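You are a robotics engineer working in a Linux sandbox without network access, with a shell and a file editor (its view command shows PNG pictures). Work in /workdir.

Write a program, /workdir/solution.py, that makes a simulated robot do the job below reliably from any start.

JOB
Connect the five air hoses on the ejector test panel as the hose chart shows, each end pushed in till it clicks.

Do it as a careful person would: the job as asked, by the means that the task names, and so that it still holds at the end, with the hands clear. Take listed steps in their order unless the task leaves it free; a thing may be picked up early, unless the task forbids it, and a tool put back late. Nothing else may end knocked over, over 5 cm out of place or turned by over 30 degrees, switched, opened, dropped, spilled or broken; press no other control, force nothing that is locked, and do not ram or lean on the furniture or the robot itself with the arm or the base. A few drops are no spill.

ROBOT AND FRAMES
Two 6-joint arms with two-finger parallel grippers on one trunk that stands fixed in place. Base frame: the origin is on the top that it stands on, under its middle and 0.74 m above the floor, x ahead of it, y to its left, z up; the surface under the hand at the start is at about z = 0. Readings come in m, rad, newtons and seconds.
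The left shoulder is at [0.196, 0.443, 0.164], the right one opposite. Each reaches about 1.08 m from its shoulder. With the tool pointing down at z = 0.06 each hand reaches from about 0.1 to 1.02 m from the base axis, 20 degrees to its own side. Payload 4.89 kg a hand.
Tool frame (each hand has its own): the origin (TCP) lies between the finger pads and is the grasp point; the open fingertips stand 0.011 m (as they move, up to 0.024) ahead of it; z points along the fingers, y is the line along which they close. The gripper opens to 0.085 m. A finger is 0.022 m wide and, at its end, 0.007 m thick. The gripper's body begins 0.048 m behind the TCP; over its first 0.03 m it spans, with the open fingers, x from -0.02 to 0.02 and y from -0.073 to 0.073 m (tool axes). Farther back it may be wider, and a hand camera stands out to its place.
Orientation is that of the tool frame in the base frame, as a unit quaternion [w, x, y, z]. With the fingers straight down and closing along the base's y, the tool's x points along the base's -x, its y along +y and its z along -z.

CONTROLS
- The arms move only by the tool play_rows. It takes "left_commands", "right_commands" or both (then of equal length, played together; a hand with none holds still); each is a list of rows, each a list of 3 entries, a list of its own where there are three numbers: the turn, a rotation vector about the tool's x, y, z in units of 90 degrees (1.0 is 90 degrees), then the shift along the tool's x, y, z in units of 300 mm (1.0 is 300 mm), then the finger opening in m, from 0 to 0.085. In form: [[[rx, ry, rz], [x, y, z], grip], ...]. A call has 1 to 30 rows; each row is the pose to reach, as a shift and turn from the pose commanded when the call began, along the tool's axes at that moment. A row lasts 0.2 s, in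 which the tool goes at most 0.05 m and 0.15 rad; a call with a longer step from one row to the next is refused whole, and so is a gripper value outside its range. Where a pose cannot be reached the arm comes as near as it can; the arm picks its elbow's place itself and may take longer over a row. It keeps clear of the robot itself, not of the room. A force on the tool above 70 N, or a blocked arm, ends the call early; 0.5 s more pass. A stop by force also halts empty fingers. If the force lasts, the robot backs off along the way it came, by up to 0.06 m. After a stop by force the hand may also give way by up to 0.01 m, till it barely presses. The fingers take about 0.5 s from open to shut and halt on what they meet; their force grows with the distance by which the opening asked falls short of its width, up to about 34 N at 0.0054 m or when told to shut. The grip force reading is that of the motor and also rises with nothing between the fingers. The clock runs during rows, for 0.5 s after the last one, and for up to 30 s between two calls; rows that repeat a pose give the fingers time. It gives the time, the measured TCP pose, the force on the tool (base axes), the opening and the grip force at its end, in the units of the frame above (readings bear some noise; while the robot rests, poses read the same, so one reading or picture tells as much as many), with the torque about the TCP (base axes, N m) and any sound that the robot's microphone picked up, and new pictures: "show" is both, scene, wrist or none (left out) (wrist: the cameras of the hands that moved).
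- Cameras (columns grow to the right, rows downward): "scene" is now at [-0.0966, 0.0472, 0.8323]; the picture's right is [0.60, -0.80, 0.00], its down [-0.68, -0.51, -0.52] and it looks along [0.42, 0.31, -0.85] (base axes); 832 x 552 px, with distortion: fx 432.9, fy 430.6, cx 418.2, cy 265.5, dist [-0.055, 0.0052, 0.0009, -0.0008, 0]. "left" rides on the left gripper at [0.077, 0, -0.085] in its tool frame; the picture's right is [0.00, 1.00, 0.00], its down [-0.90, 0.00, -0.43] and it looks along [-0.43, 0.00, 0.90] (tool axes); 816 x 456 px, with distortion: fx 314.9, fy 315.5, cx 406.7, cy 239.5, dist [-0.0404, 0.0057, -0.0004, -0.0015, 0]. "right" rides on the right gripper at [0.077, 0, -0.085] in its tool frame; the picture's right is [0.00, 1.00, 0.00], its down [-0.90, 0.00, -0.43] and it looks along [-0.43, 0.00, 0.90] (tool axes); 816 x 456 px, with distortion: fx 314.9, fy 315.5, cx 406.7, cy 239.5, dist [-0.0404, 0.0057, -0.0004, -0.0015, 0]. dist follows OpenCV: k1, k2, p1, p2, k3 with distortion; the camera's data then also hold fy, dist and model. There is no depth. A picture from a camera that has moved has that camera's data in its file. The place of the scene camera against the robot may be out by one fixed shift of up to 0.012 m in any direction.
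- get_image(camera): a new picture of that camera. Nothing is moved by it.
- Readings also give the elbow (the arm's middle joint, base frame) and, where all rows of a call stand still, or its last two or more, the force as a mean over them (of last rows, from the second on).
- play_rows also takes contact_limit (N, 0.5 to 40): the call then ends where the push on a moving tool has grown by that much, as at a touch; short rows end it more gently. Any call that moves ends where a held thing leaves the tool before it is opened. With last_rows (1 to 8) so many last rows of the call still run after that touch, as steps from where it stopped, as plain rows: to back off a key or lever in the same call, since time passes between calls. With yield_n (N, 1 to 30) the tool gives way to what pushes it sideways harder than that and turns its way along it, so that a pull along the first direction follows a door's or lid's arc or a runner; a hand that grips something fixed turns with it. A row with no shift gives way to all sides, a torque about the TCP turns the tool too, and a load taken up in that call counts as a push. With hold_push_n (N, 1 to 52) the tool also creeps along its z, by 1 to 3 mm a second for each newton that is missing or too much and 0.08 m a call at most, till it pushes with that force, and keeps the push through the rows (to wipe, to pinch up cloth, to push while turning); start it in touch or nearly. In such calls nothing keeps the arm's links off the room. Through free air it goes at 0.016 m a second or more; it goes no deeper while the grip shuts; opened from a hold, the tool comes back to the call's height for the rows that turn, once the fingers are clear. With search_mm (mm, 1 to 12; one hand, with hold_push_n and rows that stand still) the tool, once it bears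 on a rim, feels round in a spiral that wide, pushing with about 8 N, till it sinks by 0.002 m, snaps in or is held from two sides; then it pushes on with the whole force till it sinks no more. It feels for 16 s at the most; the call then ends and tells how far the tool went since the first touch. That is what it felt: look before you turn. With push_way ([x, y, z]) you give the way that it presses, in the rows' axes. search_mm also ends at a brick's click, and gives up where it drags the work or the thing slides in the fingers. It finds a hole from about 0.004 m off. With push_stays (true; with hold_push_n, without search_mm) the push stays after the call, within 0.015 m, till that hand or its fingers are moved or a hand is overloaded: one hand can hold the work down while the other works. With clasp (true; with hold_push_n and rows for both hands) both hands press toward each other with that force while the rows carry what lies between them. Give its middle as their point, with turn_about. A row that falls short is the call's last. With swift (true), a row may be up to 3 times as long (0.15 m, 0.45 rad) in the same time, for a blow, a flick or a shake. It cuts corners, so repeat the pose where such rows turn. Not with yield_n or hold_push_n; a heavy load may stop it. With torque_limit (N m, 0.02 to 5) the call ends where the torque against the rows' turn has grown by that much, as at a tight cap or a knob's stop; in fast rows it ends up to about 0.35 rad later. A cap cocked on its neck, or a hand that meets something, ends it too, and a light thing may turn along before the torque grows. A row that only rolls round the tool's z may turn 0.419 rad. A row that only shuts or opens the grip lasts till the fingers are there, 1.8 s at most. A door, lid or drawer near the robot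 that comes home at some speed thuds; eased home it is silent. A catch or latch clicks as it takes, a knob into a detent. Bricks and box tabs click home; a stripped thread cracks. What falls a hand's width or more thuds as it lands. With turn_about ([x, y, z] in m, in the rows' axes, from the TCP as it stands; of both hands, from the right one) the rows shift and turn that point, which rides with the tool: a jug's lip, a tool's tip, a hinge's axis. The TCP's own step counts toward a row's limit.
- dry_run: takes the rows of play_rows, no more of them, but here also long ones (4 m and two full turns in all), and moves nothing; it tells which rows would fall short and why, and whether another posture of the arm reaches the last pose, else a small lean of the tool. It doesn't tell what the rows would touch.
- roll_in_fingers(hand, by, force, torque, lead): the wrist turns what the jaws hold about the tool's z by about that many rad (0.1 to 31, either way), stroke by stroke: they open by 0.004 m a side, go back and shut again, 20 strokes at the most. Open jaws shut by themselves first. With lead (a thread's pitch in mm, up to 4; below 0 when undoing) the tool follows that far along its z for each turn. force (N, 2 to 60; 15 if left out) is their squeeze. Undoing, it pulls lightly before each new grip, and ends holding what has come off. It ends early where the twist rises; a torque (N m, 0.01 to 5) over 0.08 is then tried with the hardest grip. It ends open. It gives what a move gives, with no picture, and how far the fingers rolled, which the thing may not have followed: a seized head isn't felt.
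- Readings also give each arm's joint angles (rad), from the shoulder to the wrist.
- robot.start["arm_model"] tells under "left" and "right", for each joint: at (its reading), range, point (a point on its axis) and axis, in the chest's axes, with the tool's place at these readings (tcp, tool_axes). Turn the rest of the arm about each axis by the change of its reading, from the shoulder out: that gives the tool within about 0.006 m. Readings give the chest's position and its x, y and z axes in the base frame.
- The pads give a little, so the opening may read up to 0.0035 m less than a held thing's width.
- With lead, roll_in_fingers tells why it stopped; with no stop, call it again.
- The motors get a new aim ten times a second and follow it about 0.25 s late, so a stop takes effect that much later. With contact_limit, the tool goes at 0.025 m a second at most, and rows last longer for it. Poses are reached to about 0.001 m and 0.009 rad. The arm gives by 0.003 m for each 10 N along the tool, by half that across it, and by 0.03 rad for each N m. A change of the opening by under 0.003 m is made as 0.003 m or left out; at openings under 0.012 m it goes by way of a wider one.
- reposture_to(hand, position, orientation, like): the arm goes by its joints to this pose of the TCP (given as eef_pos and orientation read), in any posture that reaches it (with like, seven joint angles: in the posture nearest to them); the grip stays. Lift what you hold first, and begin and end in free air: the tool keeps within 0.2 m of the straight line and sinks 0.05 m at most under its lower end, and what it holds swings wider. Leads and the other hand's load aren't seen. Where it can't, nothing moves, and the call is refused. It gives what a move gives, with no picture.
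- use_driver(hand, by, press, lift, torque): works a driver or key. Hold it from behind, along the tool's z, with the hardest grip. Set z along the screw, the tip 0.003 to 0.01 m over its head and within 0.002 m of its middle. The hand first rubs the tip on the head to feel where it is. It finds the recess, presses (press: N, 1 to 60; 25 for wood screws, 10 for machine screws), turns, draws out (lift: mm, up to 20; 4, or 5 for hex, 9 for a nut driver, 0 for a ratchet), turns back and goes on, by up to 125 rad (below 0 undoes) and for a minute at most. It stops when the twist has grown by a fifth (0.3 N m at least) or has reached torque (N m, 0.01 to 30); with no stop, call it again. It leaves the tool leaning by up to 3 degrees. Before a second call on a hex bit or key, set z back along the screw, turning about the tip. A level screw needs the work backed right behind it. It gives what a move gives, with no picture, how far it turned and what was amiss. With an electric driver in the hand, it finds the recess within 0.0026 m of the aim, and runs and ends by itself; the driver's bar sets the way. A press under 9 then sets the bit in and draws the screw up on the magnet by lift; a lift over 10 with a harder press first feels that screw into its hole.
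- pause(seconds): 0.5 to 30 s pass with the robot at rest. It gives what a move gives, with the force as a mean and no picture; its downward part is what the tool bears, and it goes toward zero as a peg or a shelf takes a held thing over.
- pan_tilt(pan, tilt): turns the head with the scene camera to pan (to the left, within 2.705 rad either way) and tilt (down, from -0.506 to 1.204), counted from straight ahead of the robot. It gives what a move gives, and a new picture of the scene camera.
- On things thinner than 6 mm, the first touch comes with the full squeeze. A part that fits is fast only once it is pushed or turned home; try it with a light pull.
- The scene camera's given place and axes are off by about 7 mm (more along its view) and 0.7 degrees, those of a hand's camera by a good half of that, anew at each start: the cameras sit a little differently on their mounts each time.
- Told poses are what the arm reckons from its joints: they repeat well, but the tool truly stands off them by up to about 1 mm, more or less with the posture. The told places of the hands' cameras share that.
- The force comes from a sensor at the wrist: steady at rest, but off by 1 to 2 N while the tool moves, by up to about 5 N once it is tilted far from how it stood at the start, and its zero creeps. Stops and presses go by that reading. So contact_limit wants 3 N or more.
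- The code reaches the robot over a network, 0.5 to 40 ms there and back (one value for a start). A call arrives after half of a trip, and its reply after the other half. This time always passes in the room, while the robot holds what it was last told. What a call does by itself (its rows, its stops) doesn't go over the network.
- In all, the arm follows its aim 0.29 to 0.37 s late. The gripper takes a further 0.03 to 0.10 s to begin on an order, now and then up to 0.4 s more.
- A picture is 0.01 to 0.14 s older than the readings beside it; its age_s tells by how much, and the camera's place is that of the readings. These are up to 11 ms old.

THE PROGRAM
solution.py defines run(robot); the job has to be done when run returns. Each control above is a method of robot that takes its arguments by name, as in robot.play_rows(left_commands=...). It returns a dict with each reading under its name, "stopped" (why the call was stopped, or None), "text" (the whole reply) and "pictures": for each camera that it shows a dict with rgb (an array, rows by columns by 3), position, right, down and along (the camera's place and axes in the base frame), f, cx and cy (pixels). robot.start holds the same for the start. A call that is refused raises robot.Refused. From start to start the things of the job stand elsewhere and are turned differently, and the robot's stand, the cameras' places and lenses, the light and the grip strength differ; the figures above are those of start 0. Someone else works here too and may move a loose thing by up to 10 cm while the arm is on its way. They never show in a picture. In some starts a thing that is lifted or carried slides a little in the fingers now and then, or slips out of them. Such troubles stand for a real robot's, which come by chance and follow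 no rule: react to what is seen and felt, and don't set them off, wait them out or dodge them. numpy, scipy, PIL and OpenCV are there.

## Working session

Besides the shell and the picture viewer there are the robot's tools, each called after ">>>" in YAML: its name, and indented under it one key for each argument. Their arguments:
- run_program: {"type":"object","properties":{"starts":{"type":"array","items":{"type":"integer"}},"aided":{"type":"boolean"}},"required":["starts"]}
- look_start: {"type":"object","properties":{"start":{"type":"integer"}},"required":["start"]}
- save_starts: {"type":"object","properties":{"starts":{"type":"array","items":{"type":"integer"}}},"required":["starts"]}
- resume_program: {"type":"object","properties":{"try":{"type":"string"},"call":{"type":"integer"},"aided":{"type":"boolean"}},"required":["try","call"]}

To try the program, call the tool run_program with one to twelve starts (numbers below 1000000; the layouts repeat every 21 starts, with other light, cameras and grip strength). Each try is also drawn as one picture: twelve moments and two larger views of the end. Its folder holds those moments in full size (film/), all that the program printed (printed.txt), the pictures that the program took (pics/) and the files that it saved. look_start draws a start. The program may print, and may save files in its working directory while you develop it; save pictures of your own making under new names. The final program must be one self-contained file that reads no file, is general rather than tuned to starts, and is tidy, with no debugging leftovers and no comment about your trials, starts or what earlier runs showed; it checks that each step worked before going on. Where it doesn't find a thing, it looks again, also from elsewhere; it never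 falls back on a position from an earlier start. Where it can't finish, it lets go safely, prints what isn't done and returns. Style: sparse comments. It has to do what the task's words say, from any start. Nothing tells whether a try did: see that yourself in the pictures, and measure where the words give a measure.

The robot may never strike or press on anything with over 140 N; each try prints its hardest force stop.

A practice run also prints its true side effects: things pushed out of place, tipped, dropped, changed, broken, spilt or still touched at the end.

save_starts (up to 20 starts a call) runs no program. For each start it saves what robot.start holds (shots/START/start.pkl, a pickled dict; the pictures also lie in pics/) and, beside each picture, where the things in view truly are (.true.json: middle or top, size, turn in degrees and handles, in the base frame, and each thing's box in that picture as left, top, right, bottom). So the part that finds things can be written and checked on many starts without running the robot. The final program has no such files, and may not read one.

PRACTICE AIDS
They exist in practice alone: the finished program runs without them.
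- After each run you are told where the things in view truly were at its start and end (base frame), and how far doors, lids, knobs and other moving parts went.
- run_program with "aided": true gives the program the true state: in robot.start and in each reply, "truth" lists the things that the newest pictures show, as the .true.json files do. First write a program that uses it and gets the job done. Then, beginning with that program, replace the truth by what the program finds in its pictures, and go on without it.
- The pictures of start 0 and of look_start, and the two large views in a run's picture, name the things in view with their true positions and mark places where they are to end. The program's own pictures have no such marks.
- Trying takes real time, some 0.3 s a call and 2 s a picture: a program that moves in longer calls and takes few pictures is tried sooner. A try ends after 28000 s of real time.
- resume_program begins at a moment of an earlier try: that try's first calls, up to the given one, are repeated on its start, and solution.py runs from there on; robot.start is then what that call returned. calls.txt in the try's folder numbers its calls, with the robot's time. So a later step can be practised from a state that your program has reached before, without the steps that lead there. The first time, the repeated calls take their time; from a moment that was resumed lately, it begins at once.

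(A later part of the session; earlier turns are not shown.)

```bash
cd /workdir; cat src/a_geom.py src/b_arm.py src/c_view.py
```

```text
"""Connects the five air hoses of the ejector test panel, with the left arm and its camera."""
import collections
import copy
import functools
import itertools

import cv2
import numpy as np
from scipy import ndimage
from scipy.optimize import least_squares
from scipy.sparse import coo_matrix
from scipy.sparse.csgraph import dijkstra
from scipy.spatial import cKDTree
from scipy.spatial.transform import Rotation

UP = np.array([0.0, 0.0, 1.0])

# The panel's frame lies on the table under port P, x toward the chart.
PORTS = {
    "P": (0.0, 0.0, 0.060), "AIR": (0.023, 0.085, 0.0645),
    "1A": (-0.05, 0.024, 0.060), "LEFT OUT": (-0.025, 0.135, 0.054),
    "2A": (-0.05, -0.024, 0.060), "RIGHT OUT": (-0.025, -0.135, 0.054),
    "1B": (-0.1, 0.024, 0.060), "LEFT BACK": (-0.095, 0.135, 0.054),
    "2B": (-0.1, -0.024, 0.060), "RIGHT BACK": (-0.095, -0.135, 0.054),
}

Hose = collections.namedtuple("Hose", "colour ports")
End = collections.namedtuple("End", "colour centre axis")

# Places along a hose end, from its middle toward its tip.
TIP, FRONT, CHAMFER, REAR, FERRULE = 0.018, 0.008, -0.016, -0.019, -0.025
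SLEEVE_R, HOSE_R, HOSE_LENGTH, HOME_DEPTH = 0.0065, 0.003, 0.22, 0.009


def dot(a, b):
    return (a * b).sum(-1)


def norm(v):
    return np.linalg.norm(v, axis=-1)


def unit(v):
    v = np.asarray(v, float)
    return v / np.maximum(norm(v), 1e-12)[..., None]


def across(v, axis):
    return unit(v - axis * dot(v, axis)[..., None])


def heading(angle):
    return np.stack([np.cos(angle), np.sin(angle), np.zeros_like(angle)], -1)


def azimuth(v):
    return np.arctan2(v[..., 1], v[..., 0])


def wrap(angle):
    return (angle + np.pi) % (2 * np.pi) - np.pi


def rotation(vector):
    return Rotation.from_rotvec(vector).as_matrix()


def turned_about(points, angles):
    return points @ rotation(np.outer(angles, UP)).swapaxes(1, 2)


def turn_between(R0, R1):
    return Rotation.from_matrix(R0.T @ R1).as_rotvec()


def axes(x, z):
    return np.stack([x, np.cross(z, x), z], -1)


def chain(poses, step, turn):
    """Short steps through poses; the first pose is left out."""
    steps = []
    for (p0, R0), (p1, R1) in zip(poses, poses[1:]):
        d = turn_between(R0, R1)
        n = max(1, int(np.ceil(max(norm(p1 - p0) / step, norm(d) / turn))))
        steps += [(p0 + (p1 - p0) * k / n, R0 @ rotation(d * k / n)) for k in range(1, n + 1)]
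    return steps


def to_segment(points, a, b):
    d = b - a
    t = np.clip(dot(points - a, d) / np.maximum(dot(d, d), 1e-12), 0, 1)
    return norm(points - a - d * t[..., None])


# ---------------------------------------------------------------- the left arm

BASE = np.array([0.06, 0.42, 0.164])
UPPER_ARM, FOREARM, WRIST_SIDE, WRIST, HAND = 0.425, 0.392, 0.134, 0.1, 0.2421
JOINT_LOW = np.array([-2.2, -0.85, 0.3, -1.05, 0.35, -3.0])
JOINT_HIGH = np.array([1.25, 1.7, 2.8, 4.65, 2.8, 3.0])
CAMERA_AT = np.array([0.077, 0.0, -0.085])
CAMERA_LEAN = 0.445
FINGERTIP, FINGER_HALF = 0.024, 0.011


def links(q):
    q = np.asarray(q, float)
    out, side = heading(-q[..., 0]), heading(-q[..., 0] - np.pi / 2)

    def lean(a):
        return out * np.sin(a)[..., None] + UP * np.cos(a)[..., None]

    elbow = BASE + UPPER_ARM * lean(q[..., 1])
    wrist1 = elbow + FOREARM * lean(q[..., 1] + q[..., 2])
    pitch = q[..., 1] + q[..., 2] - q[..., 3]
    u = lean(pitch + np.pi / 2)
    z = side * np.cos(q[..., 4:5]) - lean(pitch) * np.sin(q[..., 4:5])
    x = np.cross(z, u) * np.sin(q[..., 5:6]) - u * np.cos(q[..., 5:6])
    wrist2 = wrist1 + WRIST_SIDE * side
    return {"side": side, "u": u, "elbow": elbow, "wrist1": wrist1, "wrist2": wrist2,
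            "p": wrist2 + WRIST * u + HAND * z, "R": axes(x, z)}


def forward(q):
    parts = links(q)
    return parts["p"], parts["R"]


def inverse(p, R):
    """Joint angles for poses; NaN where a pose is out of reach."""
    x, z = R[..., 0], R[..., 2]
    w = p - HAND * z - BASE
    reach = norm(w[..., :2])
    with np.errstate(invalid="ignore", divide="ignore"):
        yaw = azimuth(w) + np.arcsin(WRIST_SIDE / reach)
        out, side = heading(yaw), heading(yaw - np.pi / 2)
        pitch = np.arctan2(-dot(z, out), -z[..., 2])
        u = out * np.cos(pitch)[..., None] - UP * np.sin(pitch)[..., None]
        v = w - WRIST * u
        bend = np.arccos((dot(v, out) ** 2 + v[..., 2] ** 2 - UPPER_ARM ** 2 - FOREARM ** 2)
                         / (2 * UPPER_ARM * FOREARM))
        lift = np.arctan2(dot(v, out), v[..., 2]) - np.arctan2(
            FOREARM * np.sin(bend), UPPER_ARM + FOREARM * np.cos(bend))
        q = np.stack([-yaw, lift, bend, wrap(lift + bend - pitch - 1.8) + 1.8,
                      np.arccos(np.clip(dot(z, side), -1, 1)),
                      np.arctan2(dot(x, np.cross(z, u)), -dot(x, u))], -1)
        good = ((q > JOINT_LOW) & (q < JOINT_HIGH)).all(-1) & (reach > 0.175)
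    return np.where(good[..., None], q, np.nan)


def hand_balls(opening):
    """Balls (x, y, z, radius) that cover the hand; the first twelve are the pads."""
    h = opening / 2
    tip = FINGERTIP - 0.013 * (max(opening - 0.02, 0) / 0.065) ** 2
    balls = [(x, s * (h + 0.0035), tip - z, 0.0037)
             for z in (0.003, 0.017, 0.033) for s in (-1, 1) for x in (-0.008, 0.008)]
    for s in (-1, 1):
        balls += [(0, s * (h + 0.01), tip - 0.028, 0.01), (0, s * (h + 0.014), tip - 0.046, 0.015),
                  (0, s * (h / 2 + 0.034), -0.04, 0.016), (0, s * 0.052, -0.06, 0.017),
                  (0, s * 0.05, -0.08, 0.016), (0, s * 0.014, -0.045, 0.021), (0, s * 0.02, -0.075, 0.026)]
    balls += [(0, 0, z, 0.041) for z in (-0.11, -0.14, -0.17)]
    balls += [(0.083, 0, -0.096, 0.021), (0.058, 0, -0.115, 0.014),
              (-0.05, 0, -0.1, 0.021), (-0.05, 0, -0.117, 0.021)]
    return np.array(balls)


def body_balls(parts, opening):
    """Centres and radii of balls over the hand, then the wrist (nine), then the rest of the arm."""
    side, u, z, elbow = parts["side"], parts["u"], parts["R"][..., 2], parts["elbow"]
    rods = [(parts["p"] - 0.2 * z, parts["p"] - 0.262 * z, 0.046, 3),
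            (parts["wrist2"] - 0.025 * u, parts["wrist2"] + 0.06 * u, 0.046, 3),
            (parts["wrist1"] - 0.02 * side, parts["wrist1"] + 0.09 * side, 0.046, 3),
            (parts["wrist1"], elbow, 0.046, 7), (elbow, elbow + 0.15 * side, 0.066, 3)]
    hand = hand_balls(opening)
    arm = np.stack([a + (b - a) * t for a, b, _, n in rods for t in np.linspace(0, 1, n)], -2)
    return (np.concatenate([parts["p"][..., None, :] + hand[:, :3] @ parts["R"].swapaxes(-1, -2), arm], -2),
            np.r_[hand[:, 3], [r for _, _, r, n in rods for _ in range(n)]])


def to_upper_arm(points, parts):
    """Distance from the base, the shoulder and the upper arm."""
    side, elbow = parts["side"][..., None, :], parts["elbow"][..., None, :]
    return np.minimum(np.minimum(to_segment(points, BASE + 0.138 * side, elbow + 0.138 * side) - 0.052,
                                 to_segment(points, BASE, BASE + 0.15 * side) - 0.065),
                      to_segment(points, BASE * [1, 1, 0], BASE + 0.02 * UP) - 0.075)


# ---------------------------------------------------------------- the room

# Boxes in the panel's frame: x from, x to, y from, y to, top.
PANEL_BOXES = [
    (-0.156, 0.053, -0.179, 0.179, 0.009), (-0.135, 0.02, -0.048, 0.048, 0.047),
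    (-0.138, -0.01, 0.12, 0.15, 0.041), (-0.138, -0.01, -0.15, -0.12, 0.041),
    (-0.14, -0.125, 0.113, 0.157, 0.041), (-0.14, -0.125, -0.157, -0.113, 0.041),
    (0.003, 0.043, 0.065, 0.105, 0.052), (0.04, 0.075, 0.075, 0.095, 0.04),
]
TRAY_BOX = (-0.3, 0.08, -0.9, -0.495, 0.07)
LEFT_WALL, BACK_WALL = 0.396, 0.38
CHART_FOOT, CHART_HALF, CHART_TOP, CHART_LEAN, CHART_SCALE = 0.172, 0.23, 0.268, 0.6, 1.11


class Room:
    def __init__(self, origin, yaw=0.0):
        self.origin, self.yaw = np.asarray(origin, float), yaw
        self.R = rotation(UP * yaw)
        self.plugged = {}
        self.hoses = {}
        self.swing_limit = -np.pi

    def with_hose(self, points):
        """The same room, in which the shoulder may not swing into a hose that will lie along points."""
        first_joint = np.arange(JOINT_LOW[0], JOINT_HIGH[0], 0.02)
        gap = to_segment(points, BASE, BASE + 0.158 * heading(-first_joint[:, None] - np.pi / 2)).min(1)
        room = copy.copy(self)
        if gap.min() < 0.047:
            room.swing_limit = first_joint[gap < 0.066].max(initial=self.swing_limit)
        return room

    def without(self, hose):
        room = copy.copy(self)
        room.plugged = {port: colour for port, colour in self.plugged.items() if port not in hose.ports}
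        room.hoses = {other: points for other, points in self.hoses.items() if other != hose}
        return room

    def place(self, local):
        return self.origin + np.asarray(local) @ self.R.T

    def local(self, points):
        return (points - self.origin) @ self.R

    def port(self, name):
        return self.place(PORTS[name])

    def to_panel(self, points, plugs=True):
        v = self.local(points)
        x, y, z = v[..., 0], v[..., 1], v[..., 2]
        best = np.full(x.shape, 1.0)
        for x0, x1, y0, y1, top in PANEL_BOXES + [TRAY_BOX]:
            dx, dy = np.maximum(x0 - x, x - x1), np.maximum(y0 - y, y - y1)
            best = np.minimum(best, outside(dx, dy, z - top))
        for name, (px, py, top) in PORTS.items():
            r = np.hypot(x - px, y - py)
            best = np.minimum(best, outside(r - 0.0085, z - top))
            if plugs and name in self.plugged:
                best = np.minimum(best, outside(r - SLEEVE_R, z - top - 0.034))
        return best

    def to_walls(self, points):
        v = self.local(points)
        x, y, z = v[..., 0], v[..., 1], v[..., 2]
        face = (CHART_FOOT - x) * np.cos(CHART_LEAN) + z * np.sin(CHART_LEAN)
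        chart = np.maximum(outside(face, np.abs(y) - CHART_HALF), z - CHART_TOP)
        mast = outside(np.hypot(points[..., 0] + 0.02, points[..., 1]) - 0.11, points[..., 2] - 0.95)
        return np.minimum.reduce([chart, mast, LEFT_WALL - y, BACK_WALL - x])

    def clearance(self, q, opening):
        """Room to spare, beyond each part's margin, for each row of joint angles."""
        q = np.asarray(q, float)
        result = np.full(q.shape[:-1], -1.0)
        valid = ~np.isnan(q).any(-1)
        if not valid.any():
            return result
        parts = links(q[valid])
        centres, radii = body_balls(parts, opening)
        n = len(hand_balls(opening))
        margin = np.r_[np.full(12, 0.001), np.full(n - 12, 0.003), np.full(len(radii) - n, 0.01)]
        table = centres[..., 2] - self.origin[2] - radii
        table[:, :12] = np.where(table[:, :12] > 0.0008, 0.05, table[:, :12])
        spare = np.minimum(np.minimum(self.to_panel(centres), self.to_walls(centres) - 0.003) - radii, table)
        own = to_upper_arm(centres[:, :n + 9], parts) - radii[:n + 9]
        fore = to_segment(centres[:, :n], parts["elbow"][:, None], parts["wrist1"][:, None]) - 0.045 - radii[:n]
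        result[valid] = np.minimum.reduce([(spare - margin).min(1), own.min(1) - 0.022, fore.min(1) - 0.012,
                                           0.16 * (q[valid][:, 0] - self.swing_limit)])
        return result

    def to_hoses(self, points, hoses=None):
        cloud = np.concatenate([np.full((1, 3), 9.0), *(self.hoses.values() if hoses is None else hoses)])
        return np.minimum(cKDTree(cloud).query(points, distance_upper_bound=0.1)[0], 0.1) - HOSE_R

    def brushing(self, q, opening, hoses=None, shoulder=True):
        """How far the arm would come into the margin around the hoses."""
        parts = links(np.nan_to_num(q))
        centres, radii = body_balls(parts, opening)
        depth = (radii[:-10] + 0.004 - self.to_hoses(centres[..., :-10, :], hoses)).max(-1)
        return np.maximum(depth, self.shouldering(np.nan_to_num(q)[..., 0], hoses) if shoulder else 0)

    def shouldering(self, first_joint, hoses=None):
        return np.maximum(0.038 - 0.5 * self.to_hoses(BASE + 0.15 * heading(-first_joint - np.pi / 2), hoses), 0)

    def route(self, start, goal, opening, floor=0.0):
        """A free path in joint space, with the TCP above floor; None if there is none."""
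        slack = min(0.0, *self.clearance(np.array([start, goal]), opening)) - 1e-4
        low = min(floor, forward(start)[0][2], forward(goal)[0][2]) - 0.01

        def free(a, b):
            q = np.linspace(a, b, int(np.abs(b - a).max() / 0.04) + 2)
            return (forward(q)[0][:, 2].min() >= low and self.clearance(q, opening).min() >= slack
                    and self.brushing(q, opening, shoulder=False).max() <= touch)

        touch = self.brushing(np.array([start, goal]), opening, shoulder=False).max() + 0.002
        if free(start, goal):
            return [start, goal]
        random = np.random.default_rng(0)
        for spread in np.linspace(0.1, 0.9, 300):
            vias = [start + (goal - start) * t + random.normal(0, spread, 6) * [0.6, 0.6, 0.6, 1, 0.6, 0.6]
                    for t in ([0.5] if random.random() < 0.5 else [0.2, 0.8])]
            path = [start] + [np.clip(v, JOINT_LOW, JOINT_HIGH) for v in vias] + [goal]
            if all(free(a, b) for a, b in zip(path, path[1:])):
                return path
        return None


def outside(*gaps):
    """Signed distance from a body, given the signed gaps to its perpendicular faces."""
    return np.sqrt(sum(np.maximum(g, 0) ** 2 for g in gaps)) + np.minimum(np.maximum.reduce(gaps), 0)


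def camera_pose(eye, target, away, above=0.0):
    """The tool pose whose camera looks from eye at target, with the fingers toward away."""
    along = unit(np.asarray(target, float) - eye)
    down = across(np.asarray(away, float), along)
    c, s = np.cos(CAMERA_LEAN - above), np.sin(CAMERA_LEAN - above)
    R = axes(-along * s - down * c, along * c - down * s)
    return eye - R @ CAMERA_AT, R


# ---------------------------------------------------------------- moving

class Arm:
    def __init__(self, robot, room):
        self.robot, self.room = robot, room
        self.reply = robot.start
        self.aim = self.pose
        self.grip = min(self.width, 0.085)
        self.mount = np.zeros(6)
        self.heard, self.trail = set(), []

    @property
    def pose(self):
        w, x, y, z = self.reply["left_orientation"]
        return np.array(self.reply["left_eef_pos"]), Rotation.from_quat([x, y, z, w]).as_matrix()

    @property
    def joints(self):
        return np.delete(self.reply["left_joint angles"], 2)

    @property
    def width(self):
        return self.reply["left_grip_width"]

    @property
    def force(self):
        return np.array(self.reply.get("left_mean force", self.reply["left_contact_force"]))

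    def listen(self, reply):
        self.reply = reply
        self.heard |= {sound for text in reply["text"].split("\n") if text.startswith("heard")
                       for sound in ("snap", "pop") if sound in text}

    def play(self, poses, grip=None, hold=0, loaded=False, **options):
        """Runs through poses; False if the arm was stopped or fell short."""
        if grip is not None:
            self.grip = grip
        poses = chain([self.aim] + (poses or [self.aim]), 0.048, 0.145)
        poses += poses[-1:] * hold
        for first in range(0, len(poses), 30):
            part = poses[first:first + 30]
            p0, R0 = self.aim
            rows = [[(turn_between(R0, R) / (np.pi / 2)).tolist(), (R0.T @ (p - p0) / 0.3).tolist(), self.grip]
                    for p, R in part]
            self.listen(self.robot.play_rows(left_commands=rows, **options))
            self.aim = part[-1]
            p, R = self.pose
            astray = norm(p - self.aim[0]) > 0.004 or norm(turn_between(R, self.aim[1])) > 0.025
            if self.reply["stopped"] or (astray and not loaded):
                self.aim = self.pose
                self.trail += part[:np.argmin([norm(at - p) + 0.1 * norm(turn_between(turned, R)) for at, turned in part])]
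                return False
            self.trail += part
        return True

    def follow(self, poses, limit, carry_on=lambda: True):
        """Like play, but gently and in short calls, with a check after each."""
        path = chain([self.aim] + poses, 0.03, 0.13)
        return all(self.play(path[k:k + 6], contact_limit=limit) and carry_on() for k in range(0, len(path), 6))

    def move(self, p, R=None, step=0.03, turn=0.1, **options):
        return self.play(chain([self.aim, (p, self.aim[1] if R is None else R)], step, turn), **options)

    def settle(self, p, R):
        """Takes out what is left between the aim and the reached pose."""
        for _ in range(2):
            at, turned = self.pose
            if norm(at - p) < 0.0005 and norm(turn_between(turned, R)) < 0.007:
                break
            self.aim = self.pose
            self.move(p, R, hold=2)

    def travel(self, p, R, floor=0.0, speed=1.0, grip=None, hold=1):
        """Goes to a pose by a free path."""
        goal = inverse(p, R)
        for _ in range(3):
            opening = max(self.width, self.grip if grip is None else grip) if self.grip else self.width
            path = None if np.isnan(goal).any() else self.room.route(self.joints, goal, opening, floor)
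            if path is None:
                return False
            q = np.concatenate([np.linspace(a, b, 200) for a, b in zip(path, path[1:])])
            at, turned = forward(q)
            cost = np.maximum.reduce([
                norm(np.diff(at, axis=0)) / 0.042, np.abs(np.diff(q, axis=0)).max(1) / 0.14,
                Rotation.from_matrix(turned[:-1].swapaxes(1, 2) @ turned[1:]).magnitude() / 0.125]) / speed
            total = np.r_[0, np.cumsum(cost)]
            picks = np.searchsorted(total, np.linspace(0, total[-1], int(total[-1]) + 2)[1:-1])
            if self.play([(at[i], turned[i]) for i in picks] + [(p, R)], grip=grip, hold=hold):
                return True
        return False

    def look(self):
        return View(self.robot.get_image(camera="left")["pictures"]["left"], self.mount, self.pose, self.width)


# ---------------------------------------------------------------- pictures

class View:
    def __init__(self, picture, mount, pose, opening):
        self.rgb, self.pose, self.opening = picture["rgb"], pose, opening
        self.told = (np.array(picture["position"], float), Rotation.from_matrix(
            np.array([picture["right"], picture["down"], picture["along"]], float).T).as_matrix())
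        self.f = picture["f"]
        self.K = np.array([[self.f, 0, picture["cx"]], [0, picture["fy"], picture["cy"]], [0, 0, 1.0]])
        self.dist = np.array(picture["dist"], float)
        self.gray = cv2.GaussianBlur(self.rgb.astype(np.float32).mean(2), (0, 0), 0.6)
        self.masks = {}
        self.remount(mount)

    def remount(self, mount):
        p, R = self.told
        self.eye, self.R = p + R @ mount[:3], R @ rotation(mount[3:6])

    def depth(self, points):
        return (points - self.eye) @ self.R[:, 2]

    def project(self, points):
        c = (points - self.eye) @ self.R
        z = np.maximum(c[..., 2], 1e-3)
        x, y = np.clip(c[..., 0] / z, -2, 2), np.clip(c[..., 1] / z, -2, 2)
        k1, k2, p1, p2, k3 = self.dist
        r2 = x * x + y * y
        radial = 1 + r2 * (k1 + r2 * (k2 + r2 * k3))
        u = x * radial + 2 * p1 * x * y + p2 * (r2 + 2 * x * x)
        v = y * radial + 2 * p2 * x * y + p1 * (r2 + 2 * y * y)
        return np.stack([self.K[0, 0] * u + self.K[0, 2], self.K[1, 1] * v + self.K[1, 2]], -1)

    def rays(self, pixels):
        flat = cv2.undistortPointsIter(np.asarray(pixels, float).reshape(-1, 1, 2), self.K, self.dist,
                                       None, None, (cv2.TERM_CRITERIA_COUNT, 20, 0)).reshape(-1, 2)
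        return unit(np.c_[flat, np.ones(len(flat))] @ self.R.T)

    def hand(self):
        """The pixels that the hand covers."""
        p, R = self.pose
        balls = hand_balls(self.opening)
        shell = (balls[:, None, :3] + (1.15 * balls[:, None, 3:] + 0.001) * directions(40)) @ R.T + p
        covered = np.zeros(self.gray.shape, np.uint8)
        for side, first in ((-1, 12), (1, 19)):
            pad = list(np.flatnonzero(balls[:12, 1] * side > 0))
            for group in (pad, pad[2:] + [first, first + 1], [first + 1, first + 2, first + 3]):
                outline = cv2.convexHull(self.project(shell[group].reshape(-1, 3)).astype(np.int32))
                cv2.fillConvexPoly(covered, outline, 1)
        return covered > 0

    def balanced(self):
        rgb = cv2.GaussianBlur(self.rgb.astype(np.float32), (0, 0), 0.6)
        lit = rgb[::4, ::4][self.gray[::4, ::4] > 0.8 * np.median(self.gray)] + 1
        return cv2.split(rgb / np.median(lit / lit.mean(1, keepdims=True), 0))

    def stain(self, colour):
        """A picture that is bright where this colour is."""
        r, g, b = self.balanced
        return (r + g) / 2 - b if colour == "yellow" else b - r if colour == "blue" else -self.gray

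    def mask(self, colour):
        if colour not in self.masks:
            if colour == "black":
                matt = cv2.morphologyEx(self.gray, cv2.MORPH_OPEN, np.ones((3, 3)))
                around = cv2.morphologyEx(matt, cv2.MORPH_CLOSE, np.ones((55, 55)))
                found = (matt < 0.52 * np.minimum(around, 170)) & ~self.mask("blue") & ~self.mask("yellow")
            else:
                found = self.stain(colour) > (2 * self.gray + 20) * (0.15 if colour == "yellow" else 0.23)
            gloss = np.ones((5, 5) if colour == "black" else (3, 3))
            found = cv2.morphologyEx((found & ~self.hand).astype(np.uint8), cv2.MORPH_CLOSE, gloss)
            self.masks[colour] = found > 0
        return self.masks[colour]

    def shows(self, colour, points):
        """1 where points have the colour, 0 where they have not, NaN where they are out of sight."""
        u, v = np.moveaxis(np.rint(self.project(points)).astype(int), -1, 0)
        rows, columns = self.gray.shape
        inside = (u >= 0) & (u < columns) & (v >= 0) & (v < rows) & (self.depth(points) > 0.02)
        u, v = u * inside, v * inside
        return np.where(inside & ~self.hand[v, u], self.mask(colour)[v, u], np.nan)


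def sample(image, pixels, beyond=np.nan):
    return ndimage.map_coordinates(image, [pixels[..., 1], pixels[..., 0]], order=1, cval=beyond)


def circle(radius, n=16):
    return radius * heading(np.arange(n) * 2 * np.pi / n)


def directions(n):
    z = (2 * np.arange(n) + 1) / n - 1
    return heading(np.arange(n) * 2.39996) * np.sqrt(1 - z * z)[:, None] + UP * z[:, None]


def port_contrast(view, centres):
    """How much each place looks like a dark bore in a bright ring."""
    ring = sample(view.gray, view.project(centres[..., None, :] + circle(0.0055, 8)), 0.0)
    bore = sample(view.gray, view.project(centres[..., None, :] + circle(0.0012, 3)), 255.0)
    low = np.sort(ring, -1)[..., 1]
    return np.clip((low - bore.mean(-1)) / (low + 20), 0, 0.4) / 0.4


def find_panel(view):
    """The room whose ports match the picture best, or None."""
    xs, ys = np.arange(0.12, 0.56, 0.001), np.arange(0.14, 0.72, 0.001)
    grid = np.stack(np.meshgrid(xs, ys, [0.0], indexing="ij"), -1)[:, :, 0]
    layers = {top: ndimage.gaussian_filter(ndimage.maximum_filter(port_contrast(view, grid + UP * top), 4), 1)
              for top in {p[2] for p in PORTS.values()}}
    best = (0.0, None)
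    for yaw in np.arange(-0.3, 0.301, 0.0125):
        total = sum(ndimage.shift(layers[p[2]], -np.round((rotation(UP * yaw) @ p)[:2] / 0.001), order=0)
                    for p in PORTS.values())
        i, j = np.unravel_index(total.argmax(), total.shape)
        if total[i, j] > best[0]:
            best = (total[i, j], Room(grid[i, j], yaw))
    return best[1] if best[0] > 5 else None


def find_bore(view, centre, reach):
    """The pixel of the bore within reach of centre, or None."""
    offsets = np.arange(-reach, reach + 1e-6, 0.0005)
    near = centre + np.stack(np.meshgrid(offsets, offsets, [0.0]), -1).reshape(-1, 3)
    contrast = port_contrast(view, near)
    if contrast.max() < 0.6:
        return None
    centre = near[contrast > 0.9 * contrast.max()].mean(0)
    radii, spokes = np.arange(0.001, 0.0056, 0.0001), circle(1.0, 24)
    for _ in range(3):
        profile = sample(view.gray, view.project(centre + spokes[:, None] * radii[:, None]))
        if np.isnan(profile).any():
            return None
        dark, bright = profile[:, :4].mean(), profile[:, -8:].mean(1, keepdims=True)
        edge = radii[0] + 0.0001 * np.clip(2.5 - 4 * (profile - dark) / np.maximum(bright - dark, 1), 0, 1).sum(1)
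        shift = 2 * (spokes * edge[:, None]).mean(0)
        centre = centre + shift
    return view.project(centre) if np.std(edge - spokes @ shift) < 0.0003 else None


def calibrate(views, room):
    """Fits the camera's mount and the panel's place to the ports in all views."""
    x = np.r_[np.zeros(6), room.origin, room.yaw]
    for reach in (0.009, 0.003):
        seen = [(view, name, find_bore(view, room.port(name), reach)) for view in views for name in PORTS]
        seen = [s for s in seen if s[2] is not None]
        if len(seen) < 20:
            return None

        def misfit(x):
            trial = Room(x[6:9], x[9])
            for view in views:
                view.remount(x[:6])
            errors = [view.project(trial.port(name)) - pixel for view, name, pixel in seen]
            return np.r_[np.concatenate(errors), x[:3] / 0.02, x[3:6] / 0.03]

        x = least_squares(misfit, x, loss="soft_l1", f_scale=0.4, x_scale=0.001).x
        error, room = np.median(np.abs(misfit(x))), Room(x[6:9], x[9])
    return (x[:6], room) if error < 0.8 else None


def read_chart(view, room):
    """The hoses that the chart draws on its plan of the panel, or None."""
    def on_chart(plan):
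        slope = np.array([[np.sin(CHART_LEAN), 0, np.cos(CHART_LEAN)], [0, 1, 0]])
        return view.project(room.place([CHART_FOOT, 0, 0] + plan @ slope))

    ink = np.minimum(cv2.morphologyEx(view.gray, cv2.MORPH_BLACKHAT, np.ones((5, 5))), 20)
    spots = CHART_SCALE * np.array(list(PORTS.values()))[:, :2]
    shifts = np.stack(np.meshgrid(np.arange(0.17, 0.24, 0.001), np.arange(-0.04, 0.04, 0.001)), -1).reshape(-1, 2)
    rings = [sample(ink, on_chart(shifts[:, None, None] + spots[:, None] + circle(r, 16)[:, :2]), 0.0).mean((1, 2))
             for r in (0.0175, 0.021)]
    spots = dict(zip(PORTS, spots + shifts[(rings[0] - rings[1]).argmax()]))
    tints = {colour: view.stain(colour) / (view.gray + 20) for colour in ("yellow", "blue")}
    tints["black"] = -0.3 * np.log(view.gray + 20) - 0.3 * np.abs(tints["blue"])
    lines = []
    for ports, (colour, tint) in itertools.product(itertools.combinations(PORTS, 2), tints.items()):
        a, b = spots[ports[0]], spots[ports[1]]
        way = unit(b - a)
        points = np.linspace(a + 0.022 * way, b - 0.022 * way, 30)[:, None]
        pixels = on_chart(points + np.outer([-0.009, 0.009, -0.002, 0, 0.002], way[::-1] * [1, -1]))
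        values = sample(tint, pixels)[(sample(view.hand.astype(np.float32), pixels) == 0).all(1)]
        if len(values) > 12:
            lines.append((np.percentile(values[:, 2:].max(1) - values[:, :2].max(1), 15), Hose(colour, ports)))
    hoses = []
    for strength, hose in sorted(lines, reverse=True):
        if strength > 0.12 and not any(set(hose.ports) & set(other.ports) for other in hoses):
            hoses.append(hose)
    return hoses if 2 * len(hoses) == len(PORTS) else None
```

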